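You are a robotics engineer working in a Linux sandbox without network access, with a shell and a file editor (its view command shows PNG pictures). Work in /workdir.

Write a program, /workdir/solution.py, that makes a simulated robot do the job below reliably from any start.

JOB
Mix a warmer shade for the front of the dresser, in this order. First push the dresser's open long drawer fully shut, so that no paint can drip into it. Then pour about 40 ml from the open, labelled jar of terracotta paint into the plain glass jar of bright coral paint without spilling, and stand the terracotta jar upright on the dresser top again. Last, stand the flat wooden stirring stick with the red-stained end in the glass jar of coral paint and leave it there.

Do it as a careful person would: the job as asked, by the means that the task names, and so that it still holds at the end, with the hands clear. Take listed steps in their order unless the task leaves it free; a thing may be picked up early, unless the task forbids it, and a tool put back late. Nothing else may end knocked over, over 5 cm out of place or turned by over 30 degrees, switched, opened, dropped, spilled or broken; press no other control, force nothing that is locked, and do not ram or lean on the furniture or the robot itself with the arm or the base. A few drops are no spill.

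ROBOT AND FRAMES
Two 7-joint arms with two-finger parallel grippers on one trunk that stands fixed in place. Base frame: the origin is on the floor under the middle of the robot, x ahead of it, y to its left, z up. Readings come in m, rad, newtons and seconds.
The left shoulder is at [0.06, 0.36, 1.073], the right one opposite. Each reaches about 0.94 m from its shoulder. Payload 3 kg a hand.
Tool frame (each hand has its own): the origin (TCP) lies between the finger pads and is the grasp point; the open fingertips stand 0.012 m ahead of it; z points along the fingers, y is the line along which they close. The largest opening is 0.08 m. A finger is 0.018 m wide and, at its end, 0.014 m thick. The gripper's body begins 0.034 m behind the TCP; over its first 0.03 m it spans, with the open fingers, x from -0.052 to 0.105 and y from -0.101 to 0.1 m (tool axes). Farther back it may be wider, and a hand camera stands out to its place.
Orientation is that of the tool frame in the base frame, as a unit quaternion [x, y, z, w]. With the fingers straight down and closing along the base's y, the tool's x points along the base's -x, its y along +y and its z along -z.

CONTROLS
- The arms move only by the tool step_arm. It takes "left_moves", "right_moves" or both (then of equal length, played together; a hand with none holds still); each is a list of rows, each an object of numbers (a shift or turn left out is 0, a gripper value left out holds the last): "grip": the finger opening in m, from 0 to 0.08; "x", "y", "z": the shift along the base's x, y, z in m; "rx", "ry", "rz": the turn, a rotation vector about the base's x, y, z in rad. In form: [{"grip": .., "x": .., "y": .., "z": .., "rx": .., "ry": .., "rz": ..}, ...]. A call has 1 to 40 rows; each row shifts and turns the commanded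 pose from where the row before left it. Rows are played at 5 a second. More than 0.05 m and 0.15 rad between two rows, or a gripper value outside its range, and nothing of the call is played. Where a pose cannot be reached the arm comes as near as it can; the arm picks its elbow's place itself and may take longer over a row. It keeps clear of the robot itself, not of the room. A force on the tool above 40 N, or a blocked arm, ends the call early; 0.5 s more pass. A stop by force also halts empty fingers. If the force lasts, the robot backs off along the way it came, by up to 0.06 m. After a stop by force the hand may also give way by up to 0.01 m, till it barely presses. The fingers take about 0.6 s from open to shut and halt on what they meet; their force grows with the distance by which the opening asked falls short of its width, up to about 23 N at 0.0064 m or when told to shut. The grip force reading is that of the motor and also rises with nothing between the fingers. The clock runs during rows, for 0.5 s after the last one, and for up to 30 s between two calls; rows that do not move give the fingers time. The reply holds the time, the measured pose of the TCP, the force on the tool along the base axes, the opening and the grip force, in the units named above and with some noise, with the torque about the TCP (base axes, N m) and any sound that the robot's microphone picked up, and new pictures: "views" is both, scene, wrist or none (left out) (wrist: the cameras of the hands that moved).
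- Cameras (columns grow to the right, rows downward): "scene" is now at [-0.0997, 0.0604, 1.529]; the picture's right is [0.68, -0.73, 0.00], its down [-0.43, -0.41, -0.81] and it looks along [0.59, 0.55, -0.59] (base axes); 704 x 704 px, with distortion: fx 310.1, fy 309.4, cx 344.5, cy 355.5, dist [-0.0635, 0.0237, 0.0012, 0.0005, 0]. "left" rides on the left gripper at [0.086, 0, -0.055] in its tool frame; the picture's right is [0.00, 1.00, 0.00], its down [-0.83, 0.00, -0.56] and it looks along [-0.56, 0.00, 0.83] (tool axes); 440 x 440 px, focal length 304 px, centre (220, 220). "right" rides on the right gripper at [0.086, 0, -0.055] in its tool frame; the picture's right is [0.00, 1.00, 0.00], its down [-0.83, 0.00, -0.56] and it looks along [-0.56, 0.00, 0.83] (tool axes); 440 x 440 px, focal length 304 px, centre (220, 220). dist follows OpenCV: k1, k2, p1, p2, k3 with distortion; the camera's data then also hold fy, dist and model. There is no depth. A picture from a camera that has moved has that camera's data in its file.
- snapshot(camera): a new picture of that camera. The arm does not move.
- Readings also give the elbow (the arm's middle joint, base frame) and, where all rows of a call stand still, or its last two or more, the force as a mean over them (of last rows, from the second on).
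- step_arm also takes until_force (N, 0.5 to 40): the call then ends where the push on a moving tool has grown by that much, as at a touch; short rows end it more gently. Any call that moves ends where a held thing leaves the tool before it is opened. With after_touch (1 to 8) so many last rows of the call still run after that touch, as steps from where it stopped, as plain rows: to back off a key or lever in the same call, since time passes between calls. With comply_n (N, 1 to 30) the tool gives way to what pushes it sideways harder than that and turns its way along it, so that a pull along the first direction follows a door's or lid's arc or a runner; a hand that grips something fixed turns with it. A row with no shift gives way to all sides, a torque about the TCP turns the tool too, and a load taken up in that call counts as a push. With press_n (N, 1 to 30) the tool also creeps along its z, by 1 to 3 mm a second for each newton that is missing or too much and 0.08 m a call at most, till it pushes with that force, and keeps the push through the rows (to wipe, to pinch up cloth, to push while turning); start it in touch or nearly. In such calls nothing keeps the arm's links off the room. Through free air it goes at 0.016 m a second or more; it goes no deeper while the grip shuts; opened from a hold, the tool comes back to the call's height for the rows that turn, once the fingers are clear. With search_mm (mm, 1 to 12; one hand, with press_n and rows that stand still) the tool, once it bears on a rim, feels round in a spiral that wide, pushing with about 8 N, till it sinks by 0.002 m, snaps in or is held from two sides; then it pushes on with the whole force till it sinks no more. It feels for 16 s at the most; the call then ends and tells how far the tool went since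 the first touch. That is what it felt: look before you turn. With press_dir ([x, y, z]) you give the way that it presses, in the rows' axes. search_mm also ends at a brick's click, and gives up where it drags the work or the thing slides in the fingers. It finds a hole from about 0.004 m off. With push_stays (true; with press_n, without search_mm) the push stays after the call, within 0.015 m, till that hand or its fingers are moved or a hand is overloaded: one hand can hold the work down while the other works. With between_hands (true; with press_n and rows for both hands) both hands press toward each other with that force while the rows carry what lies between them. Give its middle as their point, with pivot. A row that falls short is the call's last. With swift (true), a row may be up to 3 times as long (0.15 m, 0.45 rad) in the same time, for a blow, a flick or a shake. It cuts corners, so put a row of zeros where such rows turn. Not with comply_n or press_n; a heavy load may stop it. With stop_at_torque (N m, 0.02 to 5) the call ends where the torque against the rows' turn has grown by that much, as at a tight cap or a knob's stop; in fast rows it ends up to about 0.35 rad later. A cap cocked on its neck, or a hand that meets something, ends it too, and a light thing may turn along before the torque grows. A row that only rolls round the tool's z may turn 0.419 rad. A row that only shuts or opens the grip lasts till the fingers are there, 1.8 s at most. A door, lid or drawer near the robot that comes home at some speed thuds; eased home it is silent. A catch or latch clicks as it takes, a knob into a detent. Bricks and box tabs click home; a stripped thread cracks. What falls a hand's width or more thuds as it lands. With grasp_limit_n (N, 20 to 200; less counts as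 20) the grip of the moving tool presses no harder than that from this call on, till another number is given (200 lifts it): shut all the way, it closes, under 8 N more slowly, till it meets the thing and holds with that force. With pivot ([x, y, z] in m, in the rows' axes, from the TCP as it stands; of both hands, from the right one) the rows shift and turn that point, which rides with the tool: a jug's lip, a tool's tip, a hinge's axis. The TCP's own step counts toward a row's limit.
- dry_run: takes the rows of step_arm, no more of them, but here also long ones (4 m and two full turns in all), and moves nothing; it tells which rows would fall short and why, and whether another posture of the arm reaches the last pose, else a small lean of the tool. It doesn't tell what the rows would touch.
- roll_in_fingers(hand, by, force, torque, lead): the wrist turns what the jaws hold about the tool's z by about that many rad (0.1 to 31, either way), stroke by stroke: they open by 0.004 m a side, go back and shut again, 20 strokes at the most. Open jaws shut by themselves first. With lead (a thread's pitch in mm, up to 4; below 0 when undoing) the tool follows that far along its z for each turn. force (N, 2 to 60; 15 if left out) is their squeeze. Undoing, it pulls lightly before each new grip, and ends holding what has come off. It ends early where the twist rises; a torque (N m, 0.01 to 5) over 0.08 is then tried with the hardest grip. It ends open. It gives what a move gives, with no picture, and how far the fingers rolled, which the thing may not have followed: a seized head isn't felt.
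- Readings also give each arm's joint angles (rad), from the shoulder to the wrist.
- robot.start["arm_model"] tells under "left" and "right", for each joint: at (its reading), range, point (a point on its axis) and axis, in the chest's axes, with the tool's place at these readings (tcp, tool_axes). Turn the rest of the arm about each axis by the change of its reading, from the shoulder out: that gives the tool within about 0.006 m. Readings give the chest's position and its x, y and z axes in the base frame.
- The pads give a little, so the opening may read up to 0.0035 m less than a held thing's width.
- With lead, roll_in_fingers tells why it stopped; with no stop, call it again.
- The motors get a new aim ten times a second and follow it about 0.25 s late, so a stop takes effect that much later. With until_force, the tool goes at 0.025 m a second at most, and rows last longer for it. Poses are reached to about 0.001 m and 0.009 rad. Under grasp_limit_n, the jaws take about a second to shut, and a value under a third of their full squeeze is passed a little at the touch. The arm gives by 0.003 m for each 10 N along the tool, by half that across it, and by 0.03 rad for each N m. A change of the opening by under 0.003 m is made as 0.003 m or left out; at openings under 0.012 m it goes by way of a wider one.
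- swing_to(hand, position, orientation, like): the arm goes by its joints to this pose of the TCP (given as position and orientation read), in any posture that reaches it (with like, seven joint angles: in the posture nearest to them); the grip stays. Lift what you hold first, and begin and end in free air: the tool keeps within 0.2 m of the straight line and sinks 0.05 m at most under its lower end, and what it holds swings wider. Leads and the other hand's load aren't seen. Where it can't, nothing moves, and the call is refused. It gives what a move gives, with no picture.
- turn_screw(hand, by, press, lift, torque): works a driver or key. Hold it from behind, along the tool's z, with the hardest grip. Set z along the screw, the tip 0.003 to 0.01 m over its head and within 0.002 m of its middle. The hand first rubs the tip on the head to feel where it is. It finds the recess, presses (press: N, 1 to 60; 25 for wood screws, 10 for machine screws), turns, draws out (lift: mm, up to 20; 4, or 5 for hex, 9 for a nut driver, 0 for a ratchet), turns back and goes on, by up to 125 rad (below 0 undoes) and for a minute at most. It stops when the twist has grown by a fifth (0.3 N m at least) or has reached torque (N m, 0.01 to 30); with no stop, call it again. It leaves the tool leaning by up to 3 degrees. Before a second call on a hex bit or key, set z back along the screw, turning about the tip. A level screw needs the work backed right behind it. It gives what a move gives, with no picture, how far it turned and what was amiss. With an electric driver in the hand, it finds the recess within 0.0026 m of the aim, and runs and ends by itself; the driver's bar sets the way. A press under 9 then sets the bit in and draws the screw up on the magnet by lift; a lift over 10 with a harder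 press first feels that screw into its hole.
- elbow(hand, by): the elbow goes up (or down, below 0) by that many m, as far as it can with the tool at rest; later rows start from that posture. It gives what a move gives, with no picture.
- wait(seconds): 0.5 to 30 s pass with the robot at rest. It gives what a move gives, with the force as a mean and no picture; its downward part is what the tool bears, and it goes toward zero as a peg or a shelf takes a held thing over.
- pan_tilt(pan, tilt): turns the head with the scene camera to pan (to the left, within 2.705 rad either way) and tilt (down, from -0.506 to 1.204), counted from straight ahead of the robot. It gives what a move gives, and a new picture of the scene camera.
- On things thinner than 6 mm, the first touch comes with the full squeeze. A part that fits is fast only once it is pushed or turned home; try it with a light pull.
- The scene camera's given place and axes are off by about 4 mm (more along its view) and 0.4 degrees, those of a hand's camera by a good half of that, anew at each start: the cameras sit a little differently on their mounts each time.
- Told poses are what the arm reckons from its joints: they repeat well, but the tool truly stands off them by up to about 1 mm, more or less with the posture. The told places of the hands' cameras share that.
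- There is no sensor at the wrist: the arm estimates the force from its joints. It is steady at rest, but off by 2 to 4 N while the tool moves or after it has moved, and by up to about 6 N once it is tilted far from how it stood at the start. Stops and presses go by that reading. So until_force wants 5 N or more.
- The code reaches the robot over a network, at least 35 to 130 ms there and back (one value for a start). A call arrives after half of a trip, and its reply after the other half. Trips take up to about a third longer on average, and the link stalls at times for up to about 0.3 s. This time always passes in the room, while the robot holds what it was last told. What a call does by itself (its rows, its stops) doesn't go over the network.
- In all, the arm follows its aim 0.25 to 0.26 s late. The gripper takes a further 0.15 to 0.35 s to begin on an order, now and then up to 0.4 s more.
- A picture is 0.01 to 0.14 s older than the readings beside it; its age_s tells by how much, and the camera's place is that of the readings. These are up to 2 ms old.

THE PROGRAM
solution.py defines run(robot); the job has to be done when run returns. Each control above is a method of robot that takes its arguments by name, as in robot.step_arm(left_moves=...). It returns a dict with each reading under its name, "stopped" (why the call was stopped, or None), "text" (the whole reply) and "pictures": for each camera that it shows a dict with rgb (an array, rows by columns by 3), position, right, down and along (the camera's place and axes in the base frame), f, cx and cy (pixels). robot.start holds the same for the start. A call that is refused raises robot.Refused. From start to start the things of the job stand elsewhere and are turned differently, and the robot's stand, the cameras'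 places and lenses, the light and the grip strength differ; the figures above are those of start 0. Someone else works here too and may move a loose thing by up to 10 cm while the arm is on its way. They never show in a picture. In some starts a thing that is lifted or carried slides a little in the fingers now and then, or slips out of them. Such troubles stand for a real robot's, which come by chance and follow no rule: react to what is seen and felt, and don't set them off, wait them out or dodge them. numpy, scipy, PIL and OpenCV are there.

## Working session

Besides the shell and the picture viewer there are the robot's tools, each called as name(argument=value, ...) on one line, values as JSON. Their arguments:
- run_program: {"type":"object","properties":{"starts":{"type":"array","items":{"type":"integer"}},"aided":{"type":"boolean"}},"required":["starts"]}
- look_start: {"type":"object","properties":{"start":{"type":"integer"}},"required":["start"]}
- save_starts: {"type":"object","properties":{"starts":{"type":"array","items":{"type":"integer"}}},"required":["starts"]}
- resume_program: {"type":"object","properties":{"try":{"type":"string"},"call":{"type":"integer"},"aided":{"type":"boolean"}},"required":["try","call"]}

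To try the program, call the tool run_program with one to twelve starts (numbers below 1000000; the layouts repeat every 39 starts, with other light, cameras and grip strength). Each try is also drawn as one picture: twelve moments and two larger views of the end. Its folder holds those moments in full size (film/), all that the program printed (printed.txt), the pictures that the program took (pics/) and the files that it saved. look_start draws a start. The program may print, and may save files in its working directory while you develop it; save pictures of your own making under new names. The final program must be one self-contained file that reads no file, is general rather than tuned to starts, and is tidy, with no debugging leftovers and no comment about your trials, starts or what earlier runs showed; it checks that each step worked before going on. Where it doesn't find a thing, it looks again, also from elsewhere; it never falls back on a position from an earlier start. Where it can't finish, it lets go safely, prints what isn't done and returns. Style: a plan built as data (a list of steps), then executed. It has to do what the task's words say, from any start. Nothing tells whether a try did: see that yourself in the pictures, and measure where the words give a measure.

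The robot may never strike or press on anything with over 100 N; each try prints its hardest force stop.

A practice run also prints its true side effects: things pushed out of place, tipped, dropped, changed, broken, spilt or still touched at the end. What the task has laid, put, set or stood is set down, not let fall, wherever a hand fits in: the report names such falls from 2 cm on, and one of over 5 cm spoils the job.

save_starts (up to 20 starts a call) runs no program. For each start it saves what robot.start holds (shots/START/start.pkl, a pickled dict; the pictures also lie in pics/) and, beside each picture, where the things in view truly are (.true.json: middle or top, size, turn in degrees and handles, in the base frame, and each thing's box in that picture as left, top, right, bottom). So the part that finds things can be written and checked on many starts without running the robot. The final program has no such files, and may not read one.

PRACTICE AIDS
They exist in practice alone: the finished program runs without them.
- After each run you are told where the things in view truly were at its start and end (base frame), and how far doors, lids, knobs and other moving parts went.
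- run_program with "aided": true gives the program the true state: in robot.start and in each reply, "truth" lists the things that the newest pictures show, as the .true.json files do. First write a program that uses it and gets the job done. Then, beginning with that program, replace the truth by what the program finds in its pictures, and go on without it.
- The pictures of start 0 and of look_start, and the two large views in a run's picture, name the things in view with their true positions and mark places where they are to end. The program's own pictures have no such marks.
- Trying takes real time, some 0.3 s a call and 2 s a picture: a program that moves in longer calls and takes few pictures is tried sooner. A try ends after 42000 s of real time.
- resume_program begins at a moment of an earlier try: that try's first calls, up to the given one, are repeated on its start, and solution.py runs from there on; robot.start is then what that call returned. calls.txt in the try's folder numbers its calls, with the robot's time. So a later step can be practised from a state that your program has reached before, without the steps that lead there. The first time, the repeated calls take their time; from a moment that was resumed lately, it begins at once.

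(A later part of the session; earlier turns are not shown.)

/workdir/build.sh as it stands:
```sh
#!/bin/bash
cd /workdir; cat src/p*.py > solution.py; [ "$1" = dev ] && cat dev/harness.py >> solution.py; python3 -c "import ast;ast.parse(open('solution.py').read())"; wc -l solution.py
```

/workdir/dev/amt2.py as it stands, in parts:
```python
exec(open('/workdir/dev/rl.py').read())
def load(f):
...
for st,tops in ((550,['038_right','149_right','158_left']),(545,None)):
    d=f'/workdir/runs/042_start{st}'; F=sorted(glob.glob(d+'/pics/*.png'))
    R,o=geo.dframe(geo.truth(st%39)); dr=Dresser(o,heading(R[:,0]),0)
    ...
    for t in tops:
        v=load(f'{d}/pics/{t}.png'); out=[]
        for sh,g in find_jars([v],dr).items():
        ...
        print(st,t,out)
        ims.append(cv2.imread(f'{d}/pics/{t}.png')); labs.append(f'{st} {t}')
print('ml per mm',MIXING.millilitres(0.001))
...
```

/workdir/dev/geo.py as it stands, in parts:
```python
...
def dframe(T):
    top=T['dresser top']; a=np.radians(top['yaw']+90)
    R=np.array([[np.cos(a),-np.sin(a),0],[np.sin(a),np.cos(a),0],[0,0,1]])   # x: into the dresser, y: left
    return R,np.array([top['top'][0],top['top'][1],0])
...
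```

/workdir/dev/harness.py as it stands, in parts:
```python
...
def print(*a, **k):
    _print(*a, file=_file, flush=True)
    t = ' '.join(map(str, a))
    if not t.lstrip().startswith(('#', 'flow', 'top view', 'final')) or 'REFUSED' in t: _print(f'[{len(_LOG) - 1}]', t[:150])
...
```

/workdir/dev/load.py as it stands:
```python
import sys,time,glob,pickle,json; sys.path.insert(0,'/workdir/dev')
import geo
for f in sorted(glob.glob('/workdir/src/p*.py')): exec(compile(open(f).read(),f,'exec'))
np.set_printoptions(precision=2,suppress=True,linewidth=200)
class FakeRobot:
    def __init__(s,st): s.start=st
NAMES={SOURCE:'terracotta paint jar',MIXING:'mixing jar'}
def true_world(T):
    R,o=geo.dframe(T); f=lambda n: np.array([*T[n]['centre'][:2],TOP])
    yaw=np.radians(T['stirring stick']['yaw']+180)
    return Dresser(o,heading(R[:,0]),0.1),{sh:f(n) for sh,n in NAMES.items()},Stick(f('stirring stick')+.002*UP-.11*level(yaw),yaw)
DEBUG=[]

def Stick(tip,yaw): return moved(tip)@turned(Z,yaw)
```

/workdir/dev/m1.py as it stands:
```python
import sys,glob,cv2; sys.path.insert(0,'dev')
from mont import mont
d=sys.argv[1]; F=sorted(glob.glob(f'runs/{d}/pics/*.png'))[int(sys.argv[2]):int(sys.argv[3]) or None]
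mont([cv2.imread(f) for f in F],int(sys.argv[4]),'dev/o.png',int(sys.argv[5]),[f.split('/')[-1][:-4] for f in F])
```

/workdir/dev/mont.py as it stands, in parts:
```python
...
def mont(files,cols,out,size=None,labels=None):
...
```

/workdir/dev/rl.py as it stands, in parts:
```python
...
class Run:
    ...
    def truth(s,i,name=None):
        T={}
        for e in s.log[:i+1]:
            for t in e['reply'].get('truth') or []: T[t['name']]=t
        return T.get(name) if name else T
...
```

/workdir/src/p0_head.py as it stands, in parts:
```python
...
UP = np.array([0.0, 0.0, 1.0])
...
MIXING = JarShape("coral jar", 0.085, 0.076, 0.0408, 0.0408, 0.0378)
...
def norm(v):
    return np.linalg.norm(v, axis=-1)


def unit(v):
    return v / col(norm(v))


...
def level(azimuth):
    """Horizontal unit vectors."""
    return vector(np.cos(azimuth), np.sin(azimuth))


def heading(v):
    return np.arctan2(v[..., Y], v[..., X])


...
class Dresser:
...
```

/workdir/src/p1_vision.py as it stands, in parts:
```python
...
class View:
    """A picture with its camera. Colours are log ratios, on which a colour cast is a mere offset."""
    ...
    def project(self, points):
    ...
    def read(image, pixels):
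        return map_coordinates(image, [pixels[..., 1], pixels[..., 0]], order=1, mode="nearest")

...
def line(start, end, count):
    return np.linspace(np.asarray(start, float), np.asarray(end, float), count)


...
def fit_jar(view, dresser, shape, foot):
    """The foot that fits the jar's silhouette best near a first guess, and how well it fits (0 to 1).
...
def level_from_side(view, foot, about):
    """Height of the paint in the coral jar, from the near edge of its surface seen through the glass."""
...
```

View /workdir/dev/o.png

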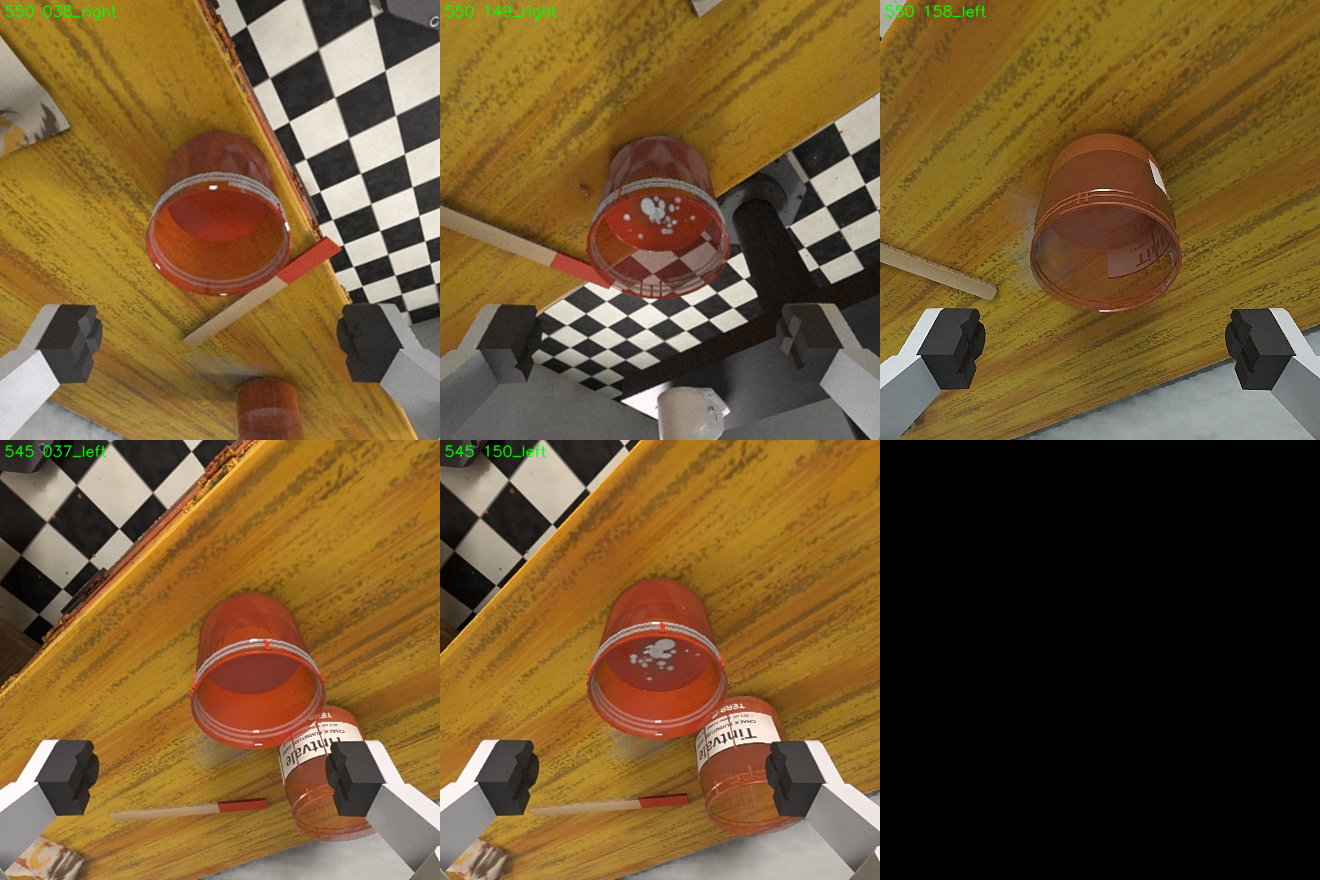

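```bash
cd /workdir && cat > dev/amt3.py <<'E'
exec(open('/workdir/dev/rl.py').read())
def load(f):
    p=json.load(open(f[:-4]+'.json')); p['rgb']=cv2.imread(f)[...,::-1]; return View(p,np.zeros((0,4)))
ims=[];labs=[]
for st,pair,foot in ((550,['084_right','130_right'],[0.690,-0.081,0.905]),(545,['082_right','130_right'],[0.645,0.334,0.905])):
    d=f'/workdir/runs/042_start{st}'; foot=np.array(foot)
    R,o=geo.dframe(geo.truth(st%39)); dr=Dresser(o,heading(R[:,0]),0)
    f0,q=fit_jar(load(f'{d}/pics/{pair[0]}.png'),dr,MIXING,foot)
    for t in pair:
        v=load(f'{d}/pics/{t}.png'); im=cv2.imread(f'{d}/pics/{t}.png')
        ray=unit(foot-v.eye); f=f0-((f0-foot)@ray)*ray
        h=level_from_side(v,f,0.032); print(st,t,round(h,4),'dist',round(norm(foot-v.eye),3))
        c=v.project((f+0.04*UP)[None])[0]; up=v.project((f+0.05*UP)[None])[0]-c
        k=800/ (0.12*norm(up)/0.01); ang=np.degrees(np.arctan2(up[0],-up[1]))
        M=cv2.getRotationMatrix2D(tuple(map(float,c)),float(ang),float(k)); M[:,2]+=400-c
        big=cv2.warpAffine(im,M,(800,800),flags=cv2.INTER_CUBIC)
        near=level(heading(v.eye-f))
        for z in range(20,56,5):
            p=M@np.r_[v.project((f+MIXING.bore*near+z/1000*UP)[None])[0],1]
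            cv2.line(big,(int(p[0])-12,int(p[1])),(int(p[0])+12,int(p[1])),(0,255,0),1); cv2.putText(big,str(z),(int(p[0])+16,int(p[1])+5),0,0.5,(0,255,0))
        ims.append(big); labs.append(f'{st} {t}')
mont(ims,2,'/workdir/dev/o.png',700,labs)
E
OMP_NUM_THREADS=1 python dev/amt3.py; for s in 536 537 539 540 542 543 545 547 549 550 553 557; do echo -n "$s: "; awk '$4=="step_arm"||$4=="swing_to"||$4=="pan_tilt"{d=$2-p; p=$2; if($4=="step_arm"&&n<6){printf "%s(%.1f) ",$1,d;n++}}' runs/042_start$s/calls.txt; echo; done
```

```text
550 084_right 0.0296 dist 0.317
550 130_right 0.0389 dist 0.317
545 082_right 0.0285 dist 0.364
545 130_right 0.0369 dist 0.364
536: 13(1.6) 14(5.6) 15(9.2) 16(3.4) 17(1.4) 28(0.8) 
537: 13(2.3) 14(5.6) 15(8.4) 16(5.0) 17(1.5) 27(0.7) 
539: 12(1.6) 13(5.7) 14(8.2) 15(3.2) 16(1.6) 28(0.8) 
540: 14(1.6) 15(5.6) 16(8.4) 17(3.4) 18(1.3) 30(0.8) 
542: 13(1.4) 14(5.6) 15(8.5) 16(3.1) 17(1.4) 26(1.5) 
543: 13(1.4) 14(5.5) 15(8.4) 16(3.2) 17(1.4) 27(1.6) 
545: 13(1.6) 14(5.6) 15(8.5) 16(3.9) 17(1.4) 27(1.6) 
547: 14(1.8) 15(5.6) 16(5.0) 17(4.6) 18(1.5) 30(1.6) 
549: 13(1.6) 14(5.6) 15(9.1) 16(3.5) 17(1.4) 28(0.8) 
550: 13(2.1) 14(5.6) 15(7.5) 16(3.1) 17(1.6) 28(0.8) 
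553: 12(1.8) 13(5.5) 14(8.5) 15(3.1) 16(1.6) 25(1.5) 
557: 13(2.3) 14(5.6) 15(8.5) 16(5.0) 17(1.4) 27(0.8) 
```

View /workdir/dev/o.png

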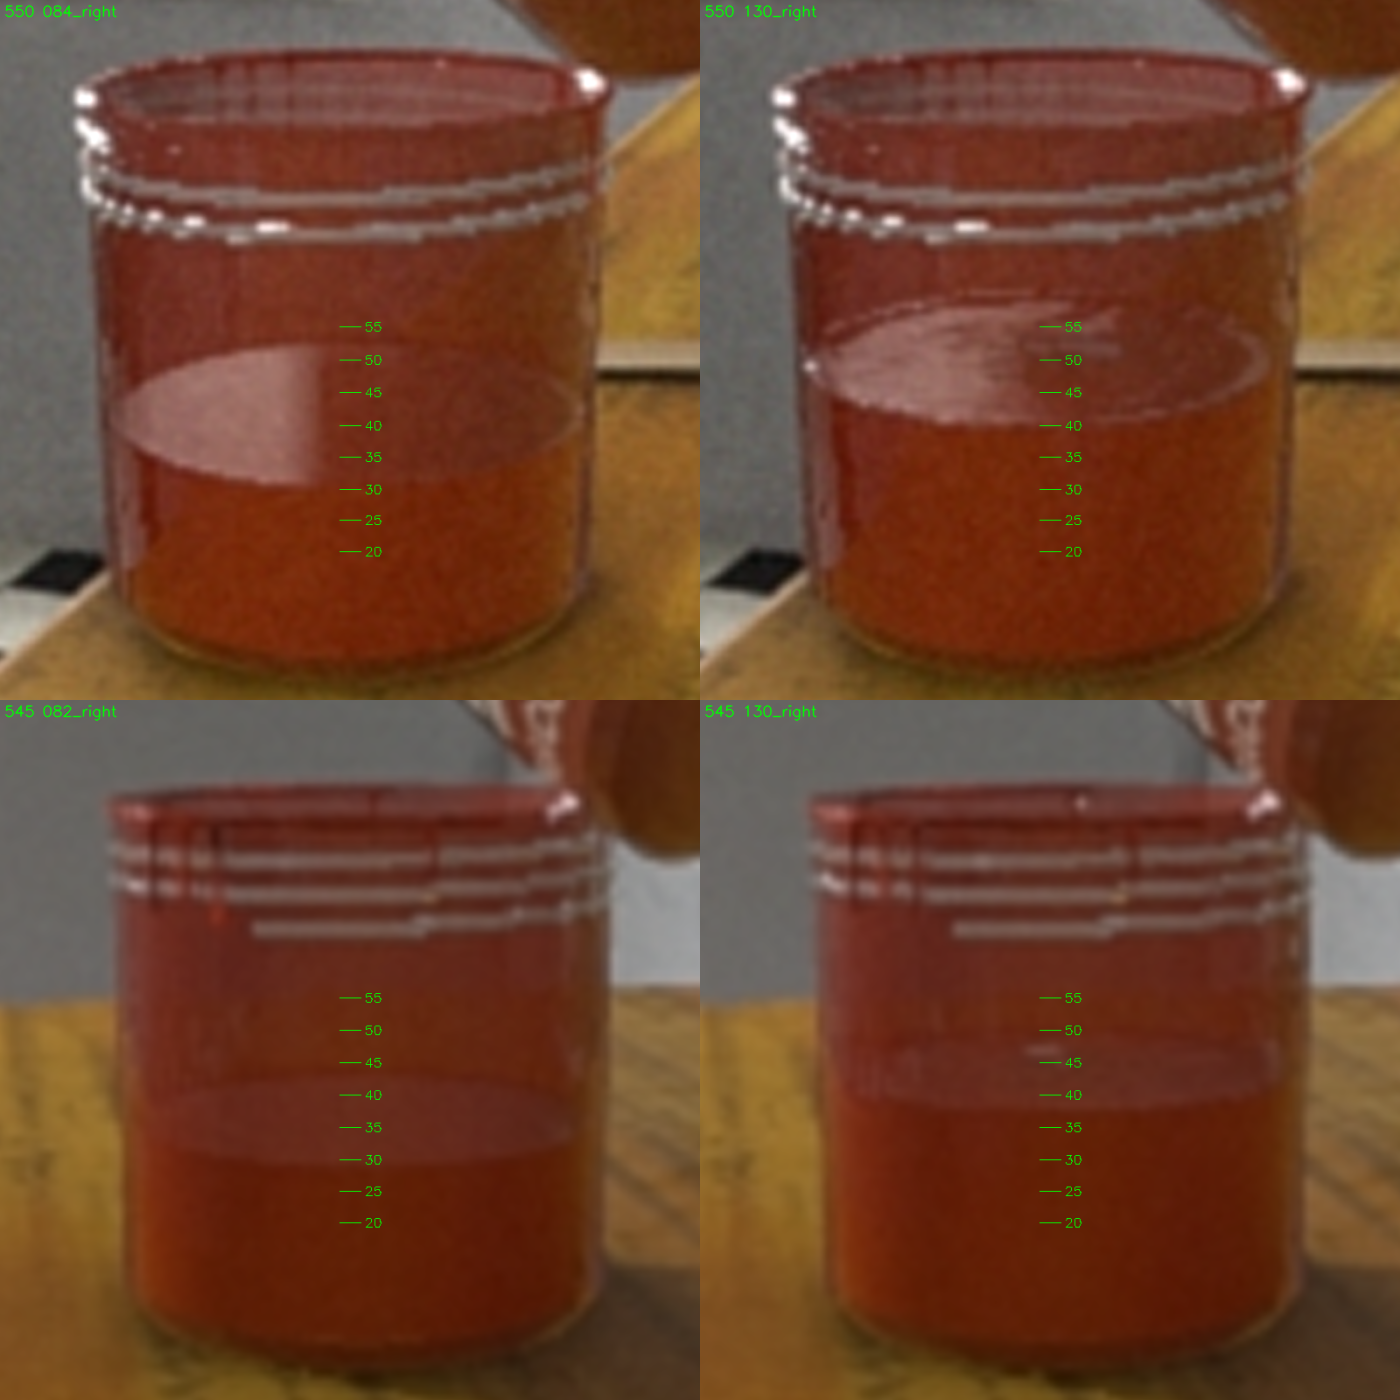

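```bash
cd /workdir && cp -r src src_bak7 && cat > solution.py <<'E'
def run(robot):
    s = robot.start
    print("stopped:", s.get("stopped"))
    print(s.get("text", "")[:900])
    for camera in ("left", "right"):
        reply = robot.snapshot(camera=camera)
        for t in reply.get("truth") or []:
            if "jar" in t["name"]:
                print(camera, {k: v for k, v in t.items() if k != "box"})
E
echo ok
```

```text
ok
```

resume_program(try="042_start550", call=15, aided=true)

```text
start 550: the program ran to its end; ended at 40 s after 2 calls; force stops 1, the hardest at 40 N; side effects: none; picture: runs/043_start550/film.png
truly, at the start (base frame, m): middle dresser drawer middle [0.738, 0.1, 0.544], slid to 0.1 (shut 0.0, open 0.3); terracotta paint jar middle [0.811, 0.267, 0.952], turned 124.0 degrees; mixing jar middle [0.69, -0.081, 0.948], turned 150.0 degrees; dresser top top [0.89, 0.1, 0.905], turned -90.0 degrees; stirring stick middle [0.735, 0.064, 0.907], turned -161.0 degrees
truly, at the end (base frame, m): middle dresser drawer middle [0.838, 0.1, 0.544], slid to -0.0 (shut 0.0, open 0.3); terracotta paint jar middle [0.811, 0.267, 0.952], turned 124.0 degrees; mixing jar middle [0.69, -0.081, 0.948], turned 150.0 degrees; dresser top top [0.89, 0.1, 0.905], turned -90.0 degrees; stirring stick middle [0.735, 0.064, 0.907], turned -161.0 degrees; left middle drawer pull middle [0.653, 0.324, 0.549], turned to 0.0 degrees (shut 0.0, open 100.0); left top drawer pull middle [0.653, 0.32, 0.759], turned to 0.0 degrees (shut 0.0, open 100.0); left top dresser drawer middle [0.848, 0.32, 0.755], slid to 0.0 (shut 0.0, open 0.3); right top dresser drawer middle [0.848, -0.12, 0.755], slid to 0.0 (shut 0.0, open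 0.3); bottom dresser drawer middle [0.839, 0.099, 0.302], slid to 0.0 (shut 0.0, open 0.3); left bottom drawer pull middle [0.653, 0.324, 0.311], turned to 0.0 degrees (shut 0.0, open 100.0); right bottom drawer pull middle [0.653, -0.124, 0.311], turned to 0.0 degrees (shut 0.0, open 100.0)
truly, parts that move: middle dresser drawer slides from 0 (shut) to 300 (open) mm: 100 at the start, -0 to 100 on the way, -0 at the end; water mister trigger turns from 0 (shut) to 20 (open) degrees: -0 at the start, -0 to -0 on the way, -0 at the end; right top dresser drawer slides from 0 (shut) to 300 (open) mm: 0 at the start, 0 to 0 on the way, 0 at the end; right top drawer pull turns from 0 (shut) to 100 (open) degrees: 0 at the start, 0 to 0 on the way, 0 at the end; left top drawer pull turns from 0 (shut) to 100 (open) degrees: 0 at the start, 0 to 0 on the way, 0 at the end; left middle drawer pull turns from 0 (shut) to 100 (open) degrees: 0 at the start, 0 to 0 on the way, 0 at the end; right middle drawer pull turns from 0 (shut) to 100 (open) degrees: 0 at the start, 0 to 0 on the way, 0 at the end; left top dresser drawer slides from 0 (shut) to 300 (open) mm: 0 at the start, 0 to 0 on the way, 0 at the end
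stopped: stopped in row 19 (right hand): the force on the tool passed its limit at 40 N (the readings are from after the stop); the commanded pose is now the measured one
time: 39.9
left_position: [0.0479, 0.8005, 1.1833]
left_orientation: [-0.387, 0.899, -0.188, -0.078]
left_wrist_force: [-1.3, 1.2, 1.3]
left_wrist_torque: [-0.15, -0.13, -0.03]
left_width: 0.0799
left_gripper_force: 0.1
left_joint angles: [-1.534, -0.103, -0.059, 1.854, -0.007, 1.801, -0.778]
left_elbow: [0.0571, 0.4098, 1.396]
right_position: [0.6494, 0.1064, 0.6321]
right_orientation: [0.08, 0.875, 0.151, 0.452]
right_wrist_force: [-2.9, -0.9, 4.0]
right_wrist_torque: [0.17, 0.01, 0.12]
right_width: 0.0
right_gripper_force: 0.0
right_joint angles: [0.85, 1.326, -0.22, 1.204, -2.154, 0.398, -3.166]
right_elbow: [0.2889, -0.1269, 1.0708]
right joints allow a turn about the tool's z of: [5.934, -0.698]
chest position: [0.0002, 0.0002, 1.0729]
chest axes: [[1.0, 0.0, 0.0], [0.0, 1.0, -0.0001], [0.0, 0.0001, 1.0]]
head pan, tilt: [0.143, 0.874]
heard: thud
stops so far: 1, the hardest at 40
left {'name': 'terracotta paint jar', 'centre': [0.811, 0.267, 0.952], 'size': [0.089, 0.087, 0.094], 'yaw': 124.0, 'tilt': 0, 'foot_top_z': [0.905, 0.999]}
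left {'name': 'mixing jar', 'centre': [0.69, -0.081, 0.948], 'size': [0.084, 0.082, 0.085], 'yaw': 150.0, 'tilt': 0, 'foot_top_z': [0.905, 0.99]}
right {'name': 'terracotta paint jar', 'centre': [0.811, 0.267, 0.952], 'size': [0.089, 0.087, 0.094], 'yaw': 124.0, 'tilt': 0, 'foot_top_z': [0.905, 0.999]}
right {'name': 'mixing jar', 'centre': [0.69, -0.081, 0.948], 'size': [0.084, 0.082, 0.085], 'yaw': 150.0, 'tilt': 0, 'foot_top_z': [0.905, 0.99]}
```

resume_program(try="042_start553", call=47, aided=true)

```text
start 553: the program ran to its end; ended at 98 s after 2 calls; force stops 0; side effects: terracotta jar is still touched; picture: runs/044_start553/film.png
truly, at the start (base frame, m): middle dresser drawer middle [0.688, 0.15, 0.544], slid to 0.1 (shut 0.0, open 0.3); terracotta paint jar middle [0.831, 0.445, 0.952], turned 66.0 degrees; mixing jar middle [0.695, 0.038, 0.948], turned -153.0 degrees; dresser top top [0.84, 0.15, 0.905], turned -90.0 degrees; stirring stick middle [0.812, 0.011, 0.907], turned 80.0 degrees; cotton rag middle [0.816, -0.211, 0.916], its own corners [[0.834, -0.201, 0.907], [0.922, -0.263, 0.906], [0.782, -0.326, 0.933], [0.711, -0.122, 0.908]], 52% lying open
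truly, at the end (base frame, m): middle dresser drawer middle [0.788, 0.15, 0.544], slid to -0.0 (shut 0.0, open 0.3); terracotta paint jar middle [0.83, 0.447, 0.952], turned 60.0 degrees; mixing jar middle [0.695, 0.038, 0.948], turned -153.0 degrees; dresser top top [0.84, 0.15, 0.905], turned -90.0 degrees; stirring stick middle [0.812, 0.011, 0.907], turned 80.0 degrees; cotton rag middle [0.816, -0.211, 0.916], its own corners [[0.834, -0.201, 0.907], [0.922, -0.263, 0.906], [0.782, -0.326, 0.933], [0.711, -0.122, 0.908]], 52% lying open; left top dresser drawer middle [0.798, 0.37, 0.755], slid to 0.0 (shut 0.0, open 0.3); right top dresser drawer middle [0.798, -0.07, 0.755], slid to 0.0 (shut 0.0, open 0.3); right top drawer pull middle [0.603, -0.07, 0.759], turned to 0.0 degrees (shut 0.0, open 100.0); left top drawer pull middle [0.603, 0.37, 0.759], turned to 0.0 degrees (shut 0.0, open 100.0); yellow paint lid middle [0.885, -0.545, 0.909], turned -98.0 degrees; terracotta paint lid middle [0.755, -0.55, 0.828], turned -90.0 degrees
truly, parts that move: middle dresser drawer slides from 0 (shut) to 300 (open) mm: 100 at the start, -0 to 100 on the way, -0 at the end; water mister trigger turns from 0 (shut) to 20 (open) degrees: -0 at the start, -0 to -0 on the way, -0 at the end; left top drawer pull turns from 0 (shut) to 100 (open) degrees: 0 at the start, 0 to 0 on the way, 0 at the end; left top dresser drawer slides from 0 (shut) to 300 (open) mm: 0 at the start, 0 to 0 on the way, 0 at the end; right top drawer pull turns from 0 (shut) to 100 (open) degrees: 0 at the start, 0 to 0 on the way, 0 at the end; right middle drawer pull turns from 0 (shut) to 100 (open) degrees: 0 at the start, 0 to 0 on the way, 0 at the end; left middle drawer pull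 turns from 0 (shut) to 100 (open) degrees: 0 at the start, 0 to 0 on the way, 0 at the end; right top dresser drawer slides from 0 (shut) to 300 (open) mm: 0 at the start, 0 to 0 on the way, 0 at the end
stopped: None
time: 97.6
left_position: [0.8411, 0.4858, 0.9987]
left_orientation: [0.161, 0.98, 0.029, 0.11]
left_wrist_force: [0.2, -0.5, -0.7]
left_wrist_torque: [-0.02, 0.09, -0.04]
left_width: 0.0057
left_gripper_force: 0.1
left_joint angles: [-0.464, 0.784, 0.452, 1.225, -0.36, 0.979, -0.323]
left_elbow: [0.322, 0.451, 1.2449]
right_position: [0.7617, -0.1431, 1.0236]
right_orientation: [0.76, -0.533, -0.306, -0.211]
right_wrist_force: [0.8, -1.4, -0.3]
right_wrist_torque: [-0.04, 0.23, -0.04]
right_width: 0.0801
right_gripper_force: 0.0
right_joint angles: [-0.26, 0.864, 0.634, 1.143, 0.29, 1.374, -1.782]
right_elbow: [0.3471, -0.3859, 1.227]
left joints allow a turn about the tool's z of: [3.491, -2.618]
chest position: [-0.0001, -0.0002, 1.0729]
chest axes: [[1.0, 0.0, 0.0], [0.0, 1.0, 0.0], [0.0, 0.0, 1.0]]
head pan, tilt: [0.15, 0.576]
left {'name': 'terracotta paint jar', 'centre': [0.83, 0.447, 0.952], 'size': [0.089, 0.087, 0.094], 'yaw': 60.0, 'tilt': 0, 'foot_top_z': [0.905, 0.999]}
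left {'name': 'mixing jar', 'centre': [0.695, 0.038, 0.948], 'size': [0.084, 0.082, 0.085], 'yaw': -153.0, 'tilt': 0, 'foot_top_z': [0.905, 0.99]}
right {'name': 'terracotta paint jar', 'centre': [0.83, 0.447, 0.952], 'size': [0.089, 0.087, 0.094], 'yaw': 60.0, 'tilt': 0, 'foot_top_z': [0.905, 0.999]}
right {'name': 'mixing jar', 'centre': [0.695, 0.038, 0.948], 'size': [0.084, 0.082, 0.085], 'yaw': -153.0, 'tilt': 0, 'foot_top_z': [0.905, 0.99]}
```

```bash
cd /workdir && ./build.sh && md5sum solution.py plain_042.py
```

```text
1842 solution.py
21373d30d815aa5d01a54b66e5a42bfb  solution.py
21373d30d815aa5d01a54b66e5a42bfb  plain_042.py
```

```bash
cd /workdir && awk '{d=$2-p; p=$2; if($1>165) printf "%s:%s(%.1f) ", $1,$4,d}' runs/042_start536/calls.txt; echo; n=$(ls runs/042_start536/pics/*.png | wc -l); python dev/m1.py 042_start536 $((n-24)) 0 6 290
```

```text
166:snapshot(0.1) 167:step_arm(0.8) 168:snapshot(0.1) 169:step_arm(1.3) 170:wait(2.6) 171:snapshot(0.1) 172:snapshot(0.1) 173:step_arm(5.9) 174:step_arm(5.7) 175:step_arm(1.6) 176:step_arm(1.4) 177:step_arm(1.2) 178:step_arm(1.4) 179:step_arm(1.4) 180:swing_to(2.6) 181:swing_to(2.8) 182:swing_to(2.6) 183:step_arm(1.2) 184:swing_to(4.2) 185:swing_to(0.8) 186:swing_to(1.3) 187:step_arm(0.8) 188:snapshot(0.0) 189:swing_to(4.8) 190:swing_to(2.5) 191:swing_to(1.9) 192:swing_to(1.6) 193:swing_to(1.8) 194:swing_to(2.6) 195:step_arm(1.5) 196:snapshot(0.1) 197:swing_to(2.3) 198:swing_to(2.7) 199:pan_tilt(1.1) 200:swing_to(1.9) 201:swing_to(1.6) 202:step_arm(0.8) 203:snapshot(0.1) 204:swing_to(5.1) 205:swing_to(2.5) 206:swing_to(1.6) 207:swing_to(2.0) 208:step_arm(1.6) 209:step_arm(0.8) 210:snapshot(0.1) 211:step_arm(1.9) 212:snapshot(0.1) 213:step_arm(1.2) 214:step_arm(1.5) 215:step_arm(1.4) 216:swing_to(4.6) 217:swing_to(0.7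) 218:swing_to(2.7) 219:swing_to(2.0) 220:swing_to(2.6) 221:pan_tilt(1.1) 222:swing_to(2.1) 223:swing_to(1.9) 224:step_arm(0.8) 225:snapshot(0.3) 226:swing_to(2.1) 227:step_arm(0.8) 228:snapshot(0.1) 229:swing_to(2.5) 230:step_arm(1.5) 231:snapshot(0.1) 232:swing_to(22.9) 233:swing_to(2.1) 234:swing_to(3.3) 235:swing_to(2.6) 236:step_arm(0.7) 237:swing_to(5.2) 238:swing_to(1.6) 239:swing_to(2.2) 240:swing_to(1.8) 241:step_arm(1.4) 242:step_arm(0.8) 243:snapshot(0.0) 244:step_arm(2.0) 245:snapshot(0.1) 246:step_arm(2.4) 247:step_arm(1.2) 248:snapshot(0.1) 249:step_arm(3.9) 250:snapshot(0.0) 251:step_arm(1.7) 252:snapshot(0.1) 253:snapshot(0.2) 254:step_arm(5.4) 255:snapshot(0.1) 256:step_arm(1.3) 257:step_arm(1.2) 258:step_arm(1.1) 259:step_arm(1.2) 260:step_arm(1.0) 261:step_arm(1.0) 262:step_arm(1.2) 263:step_arm(1.1) 264:step_arm(5.4) 265:swing_to(2.1) 266:swing_to(1.9) 267:swing_to(2.5) 268:swing_to(1.6) 269:swing_to(1.6) 270:step_arm(0.8) 271:swing_to(3.3) 272:swing_to(3.3) 273:swing_to(2.8) 274:swing_to(2.9) 275:step_arm(1.5) 276:snapshot(0.1) 277:swing_to(1.7) 278:step_arm(0.8) 279:snapshot(0.0) 280:swing_to(2.2) 281:swing_to(2.7) 
```

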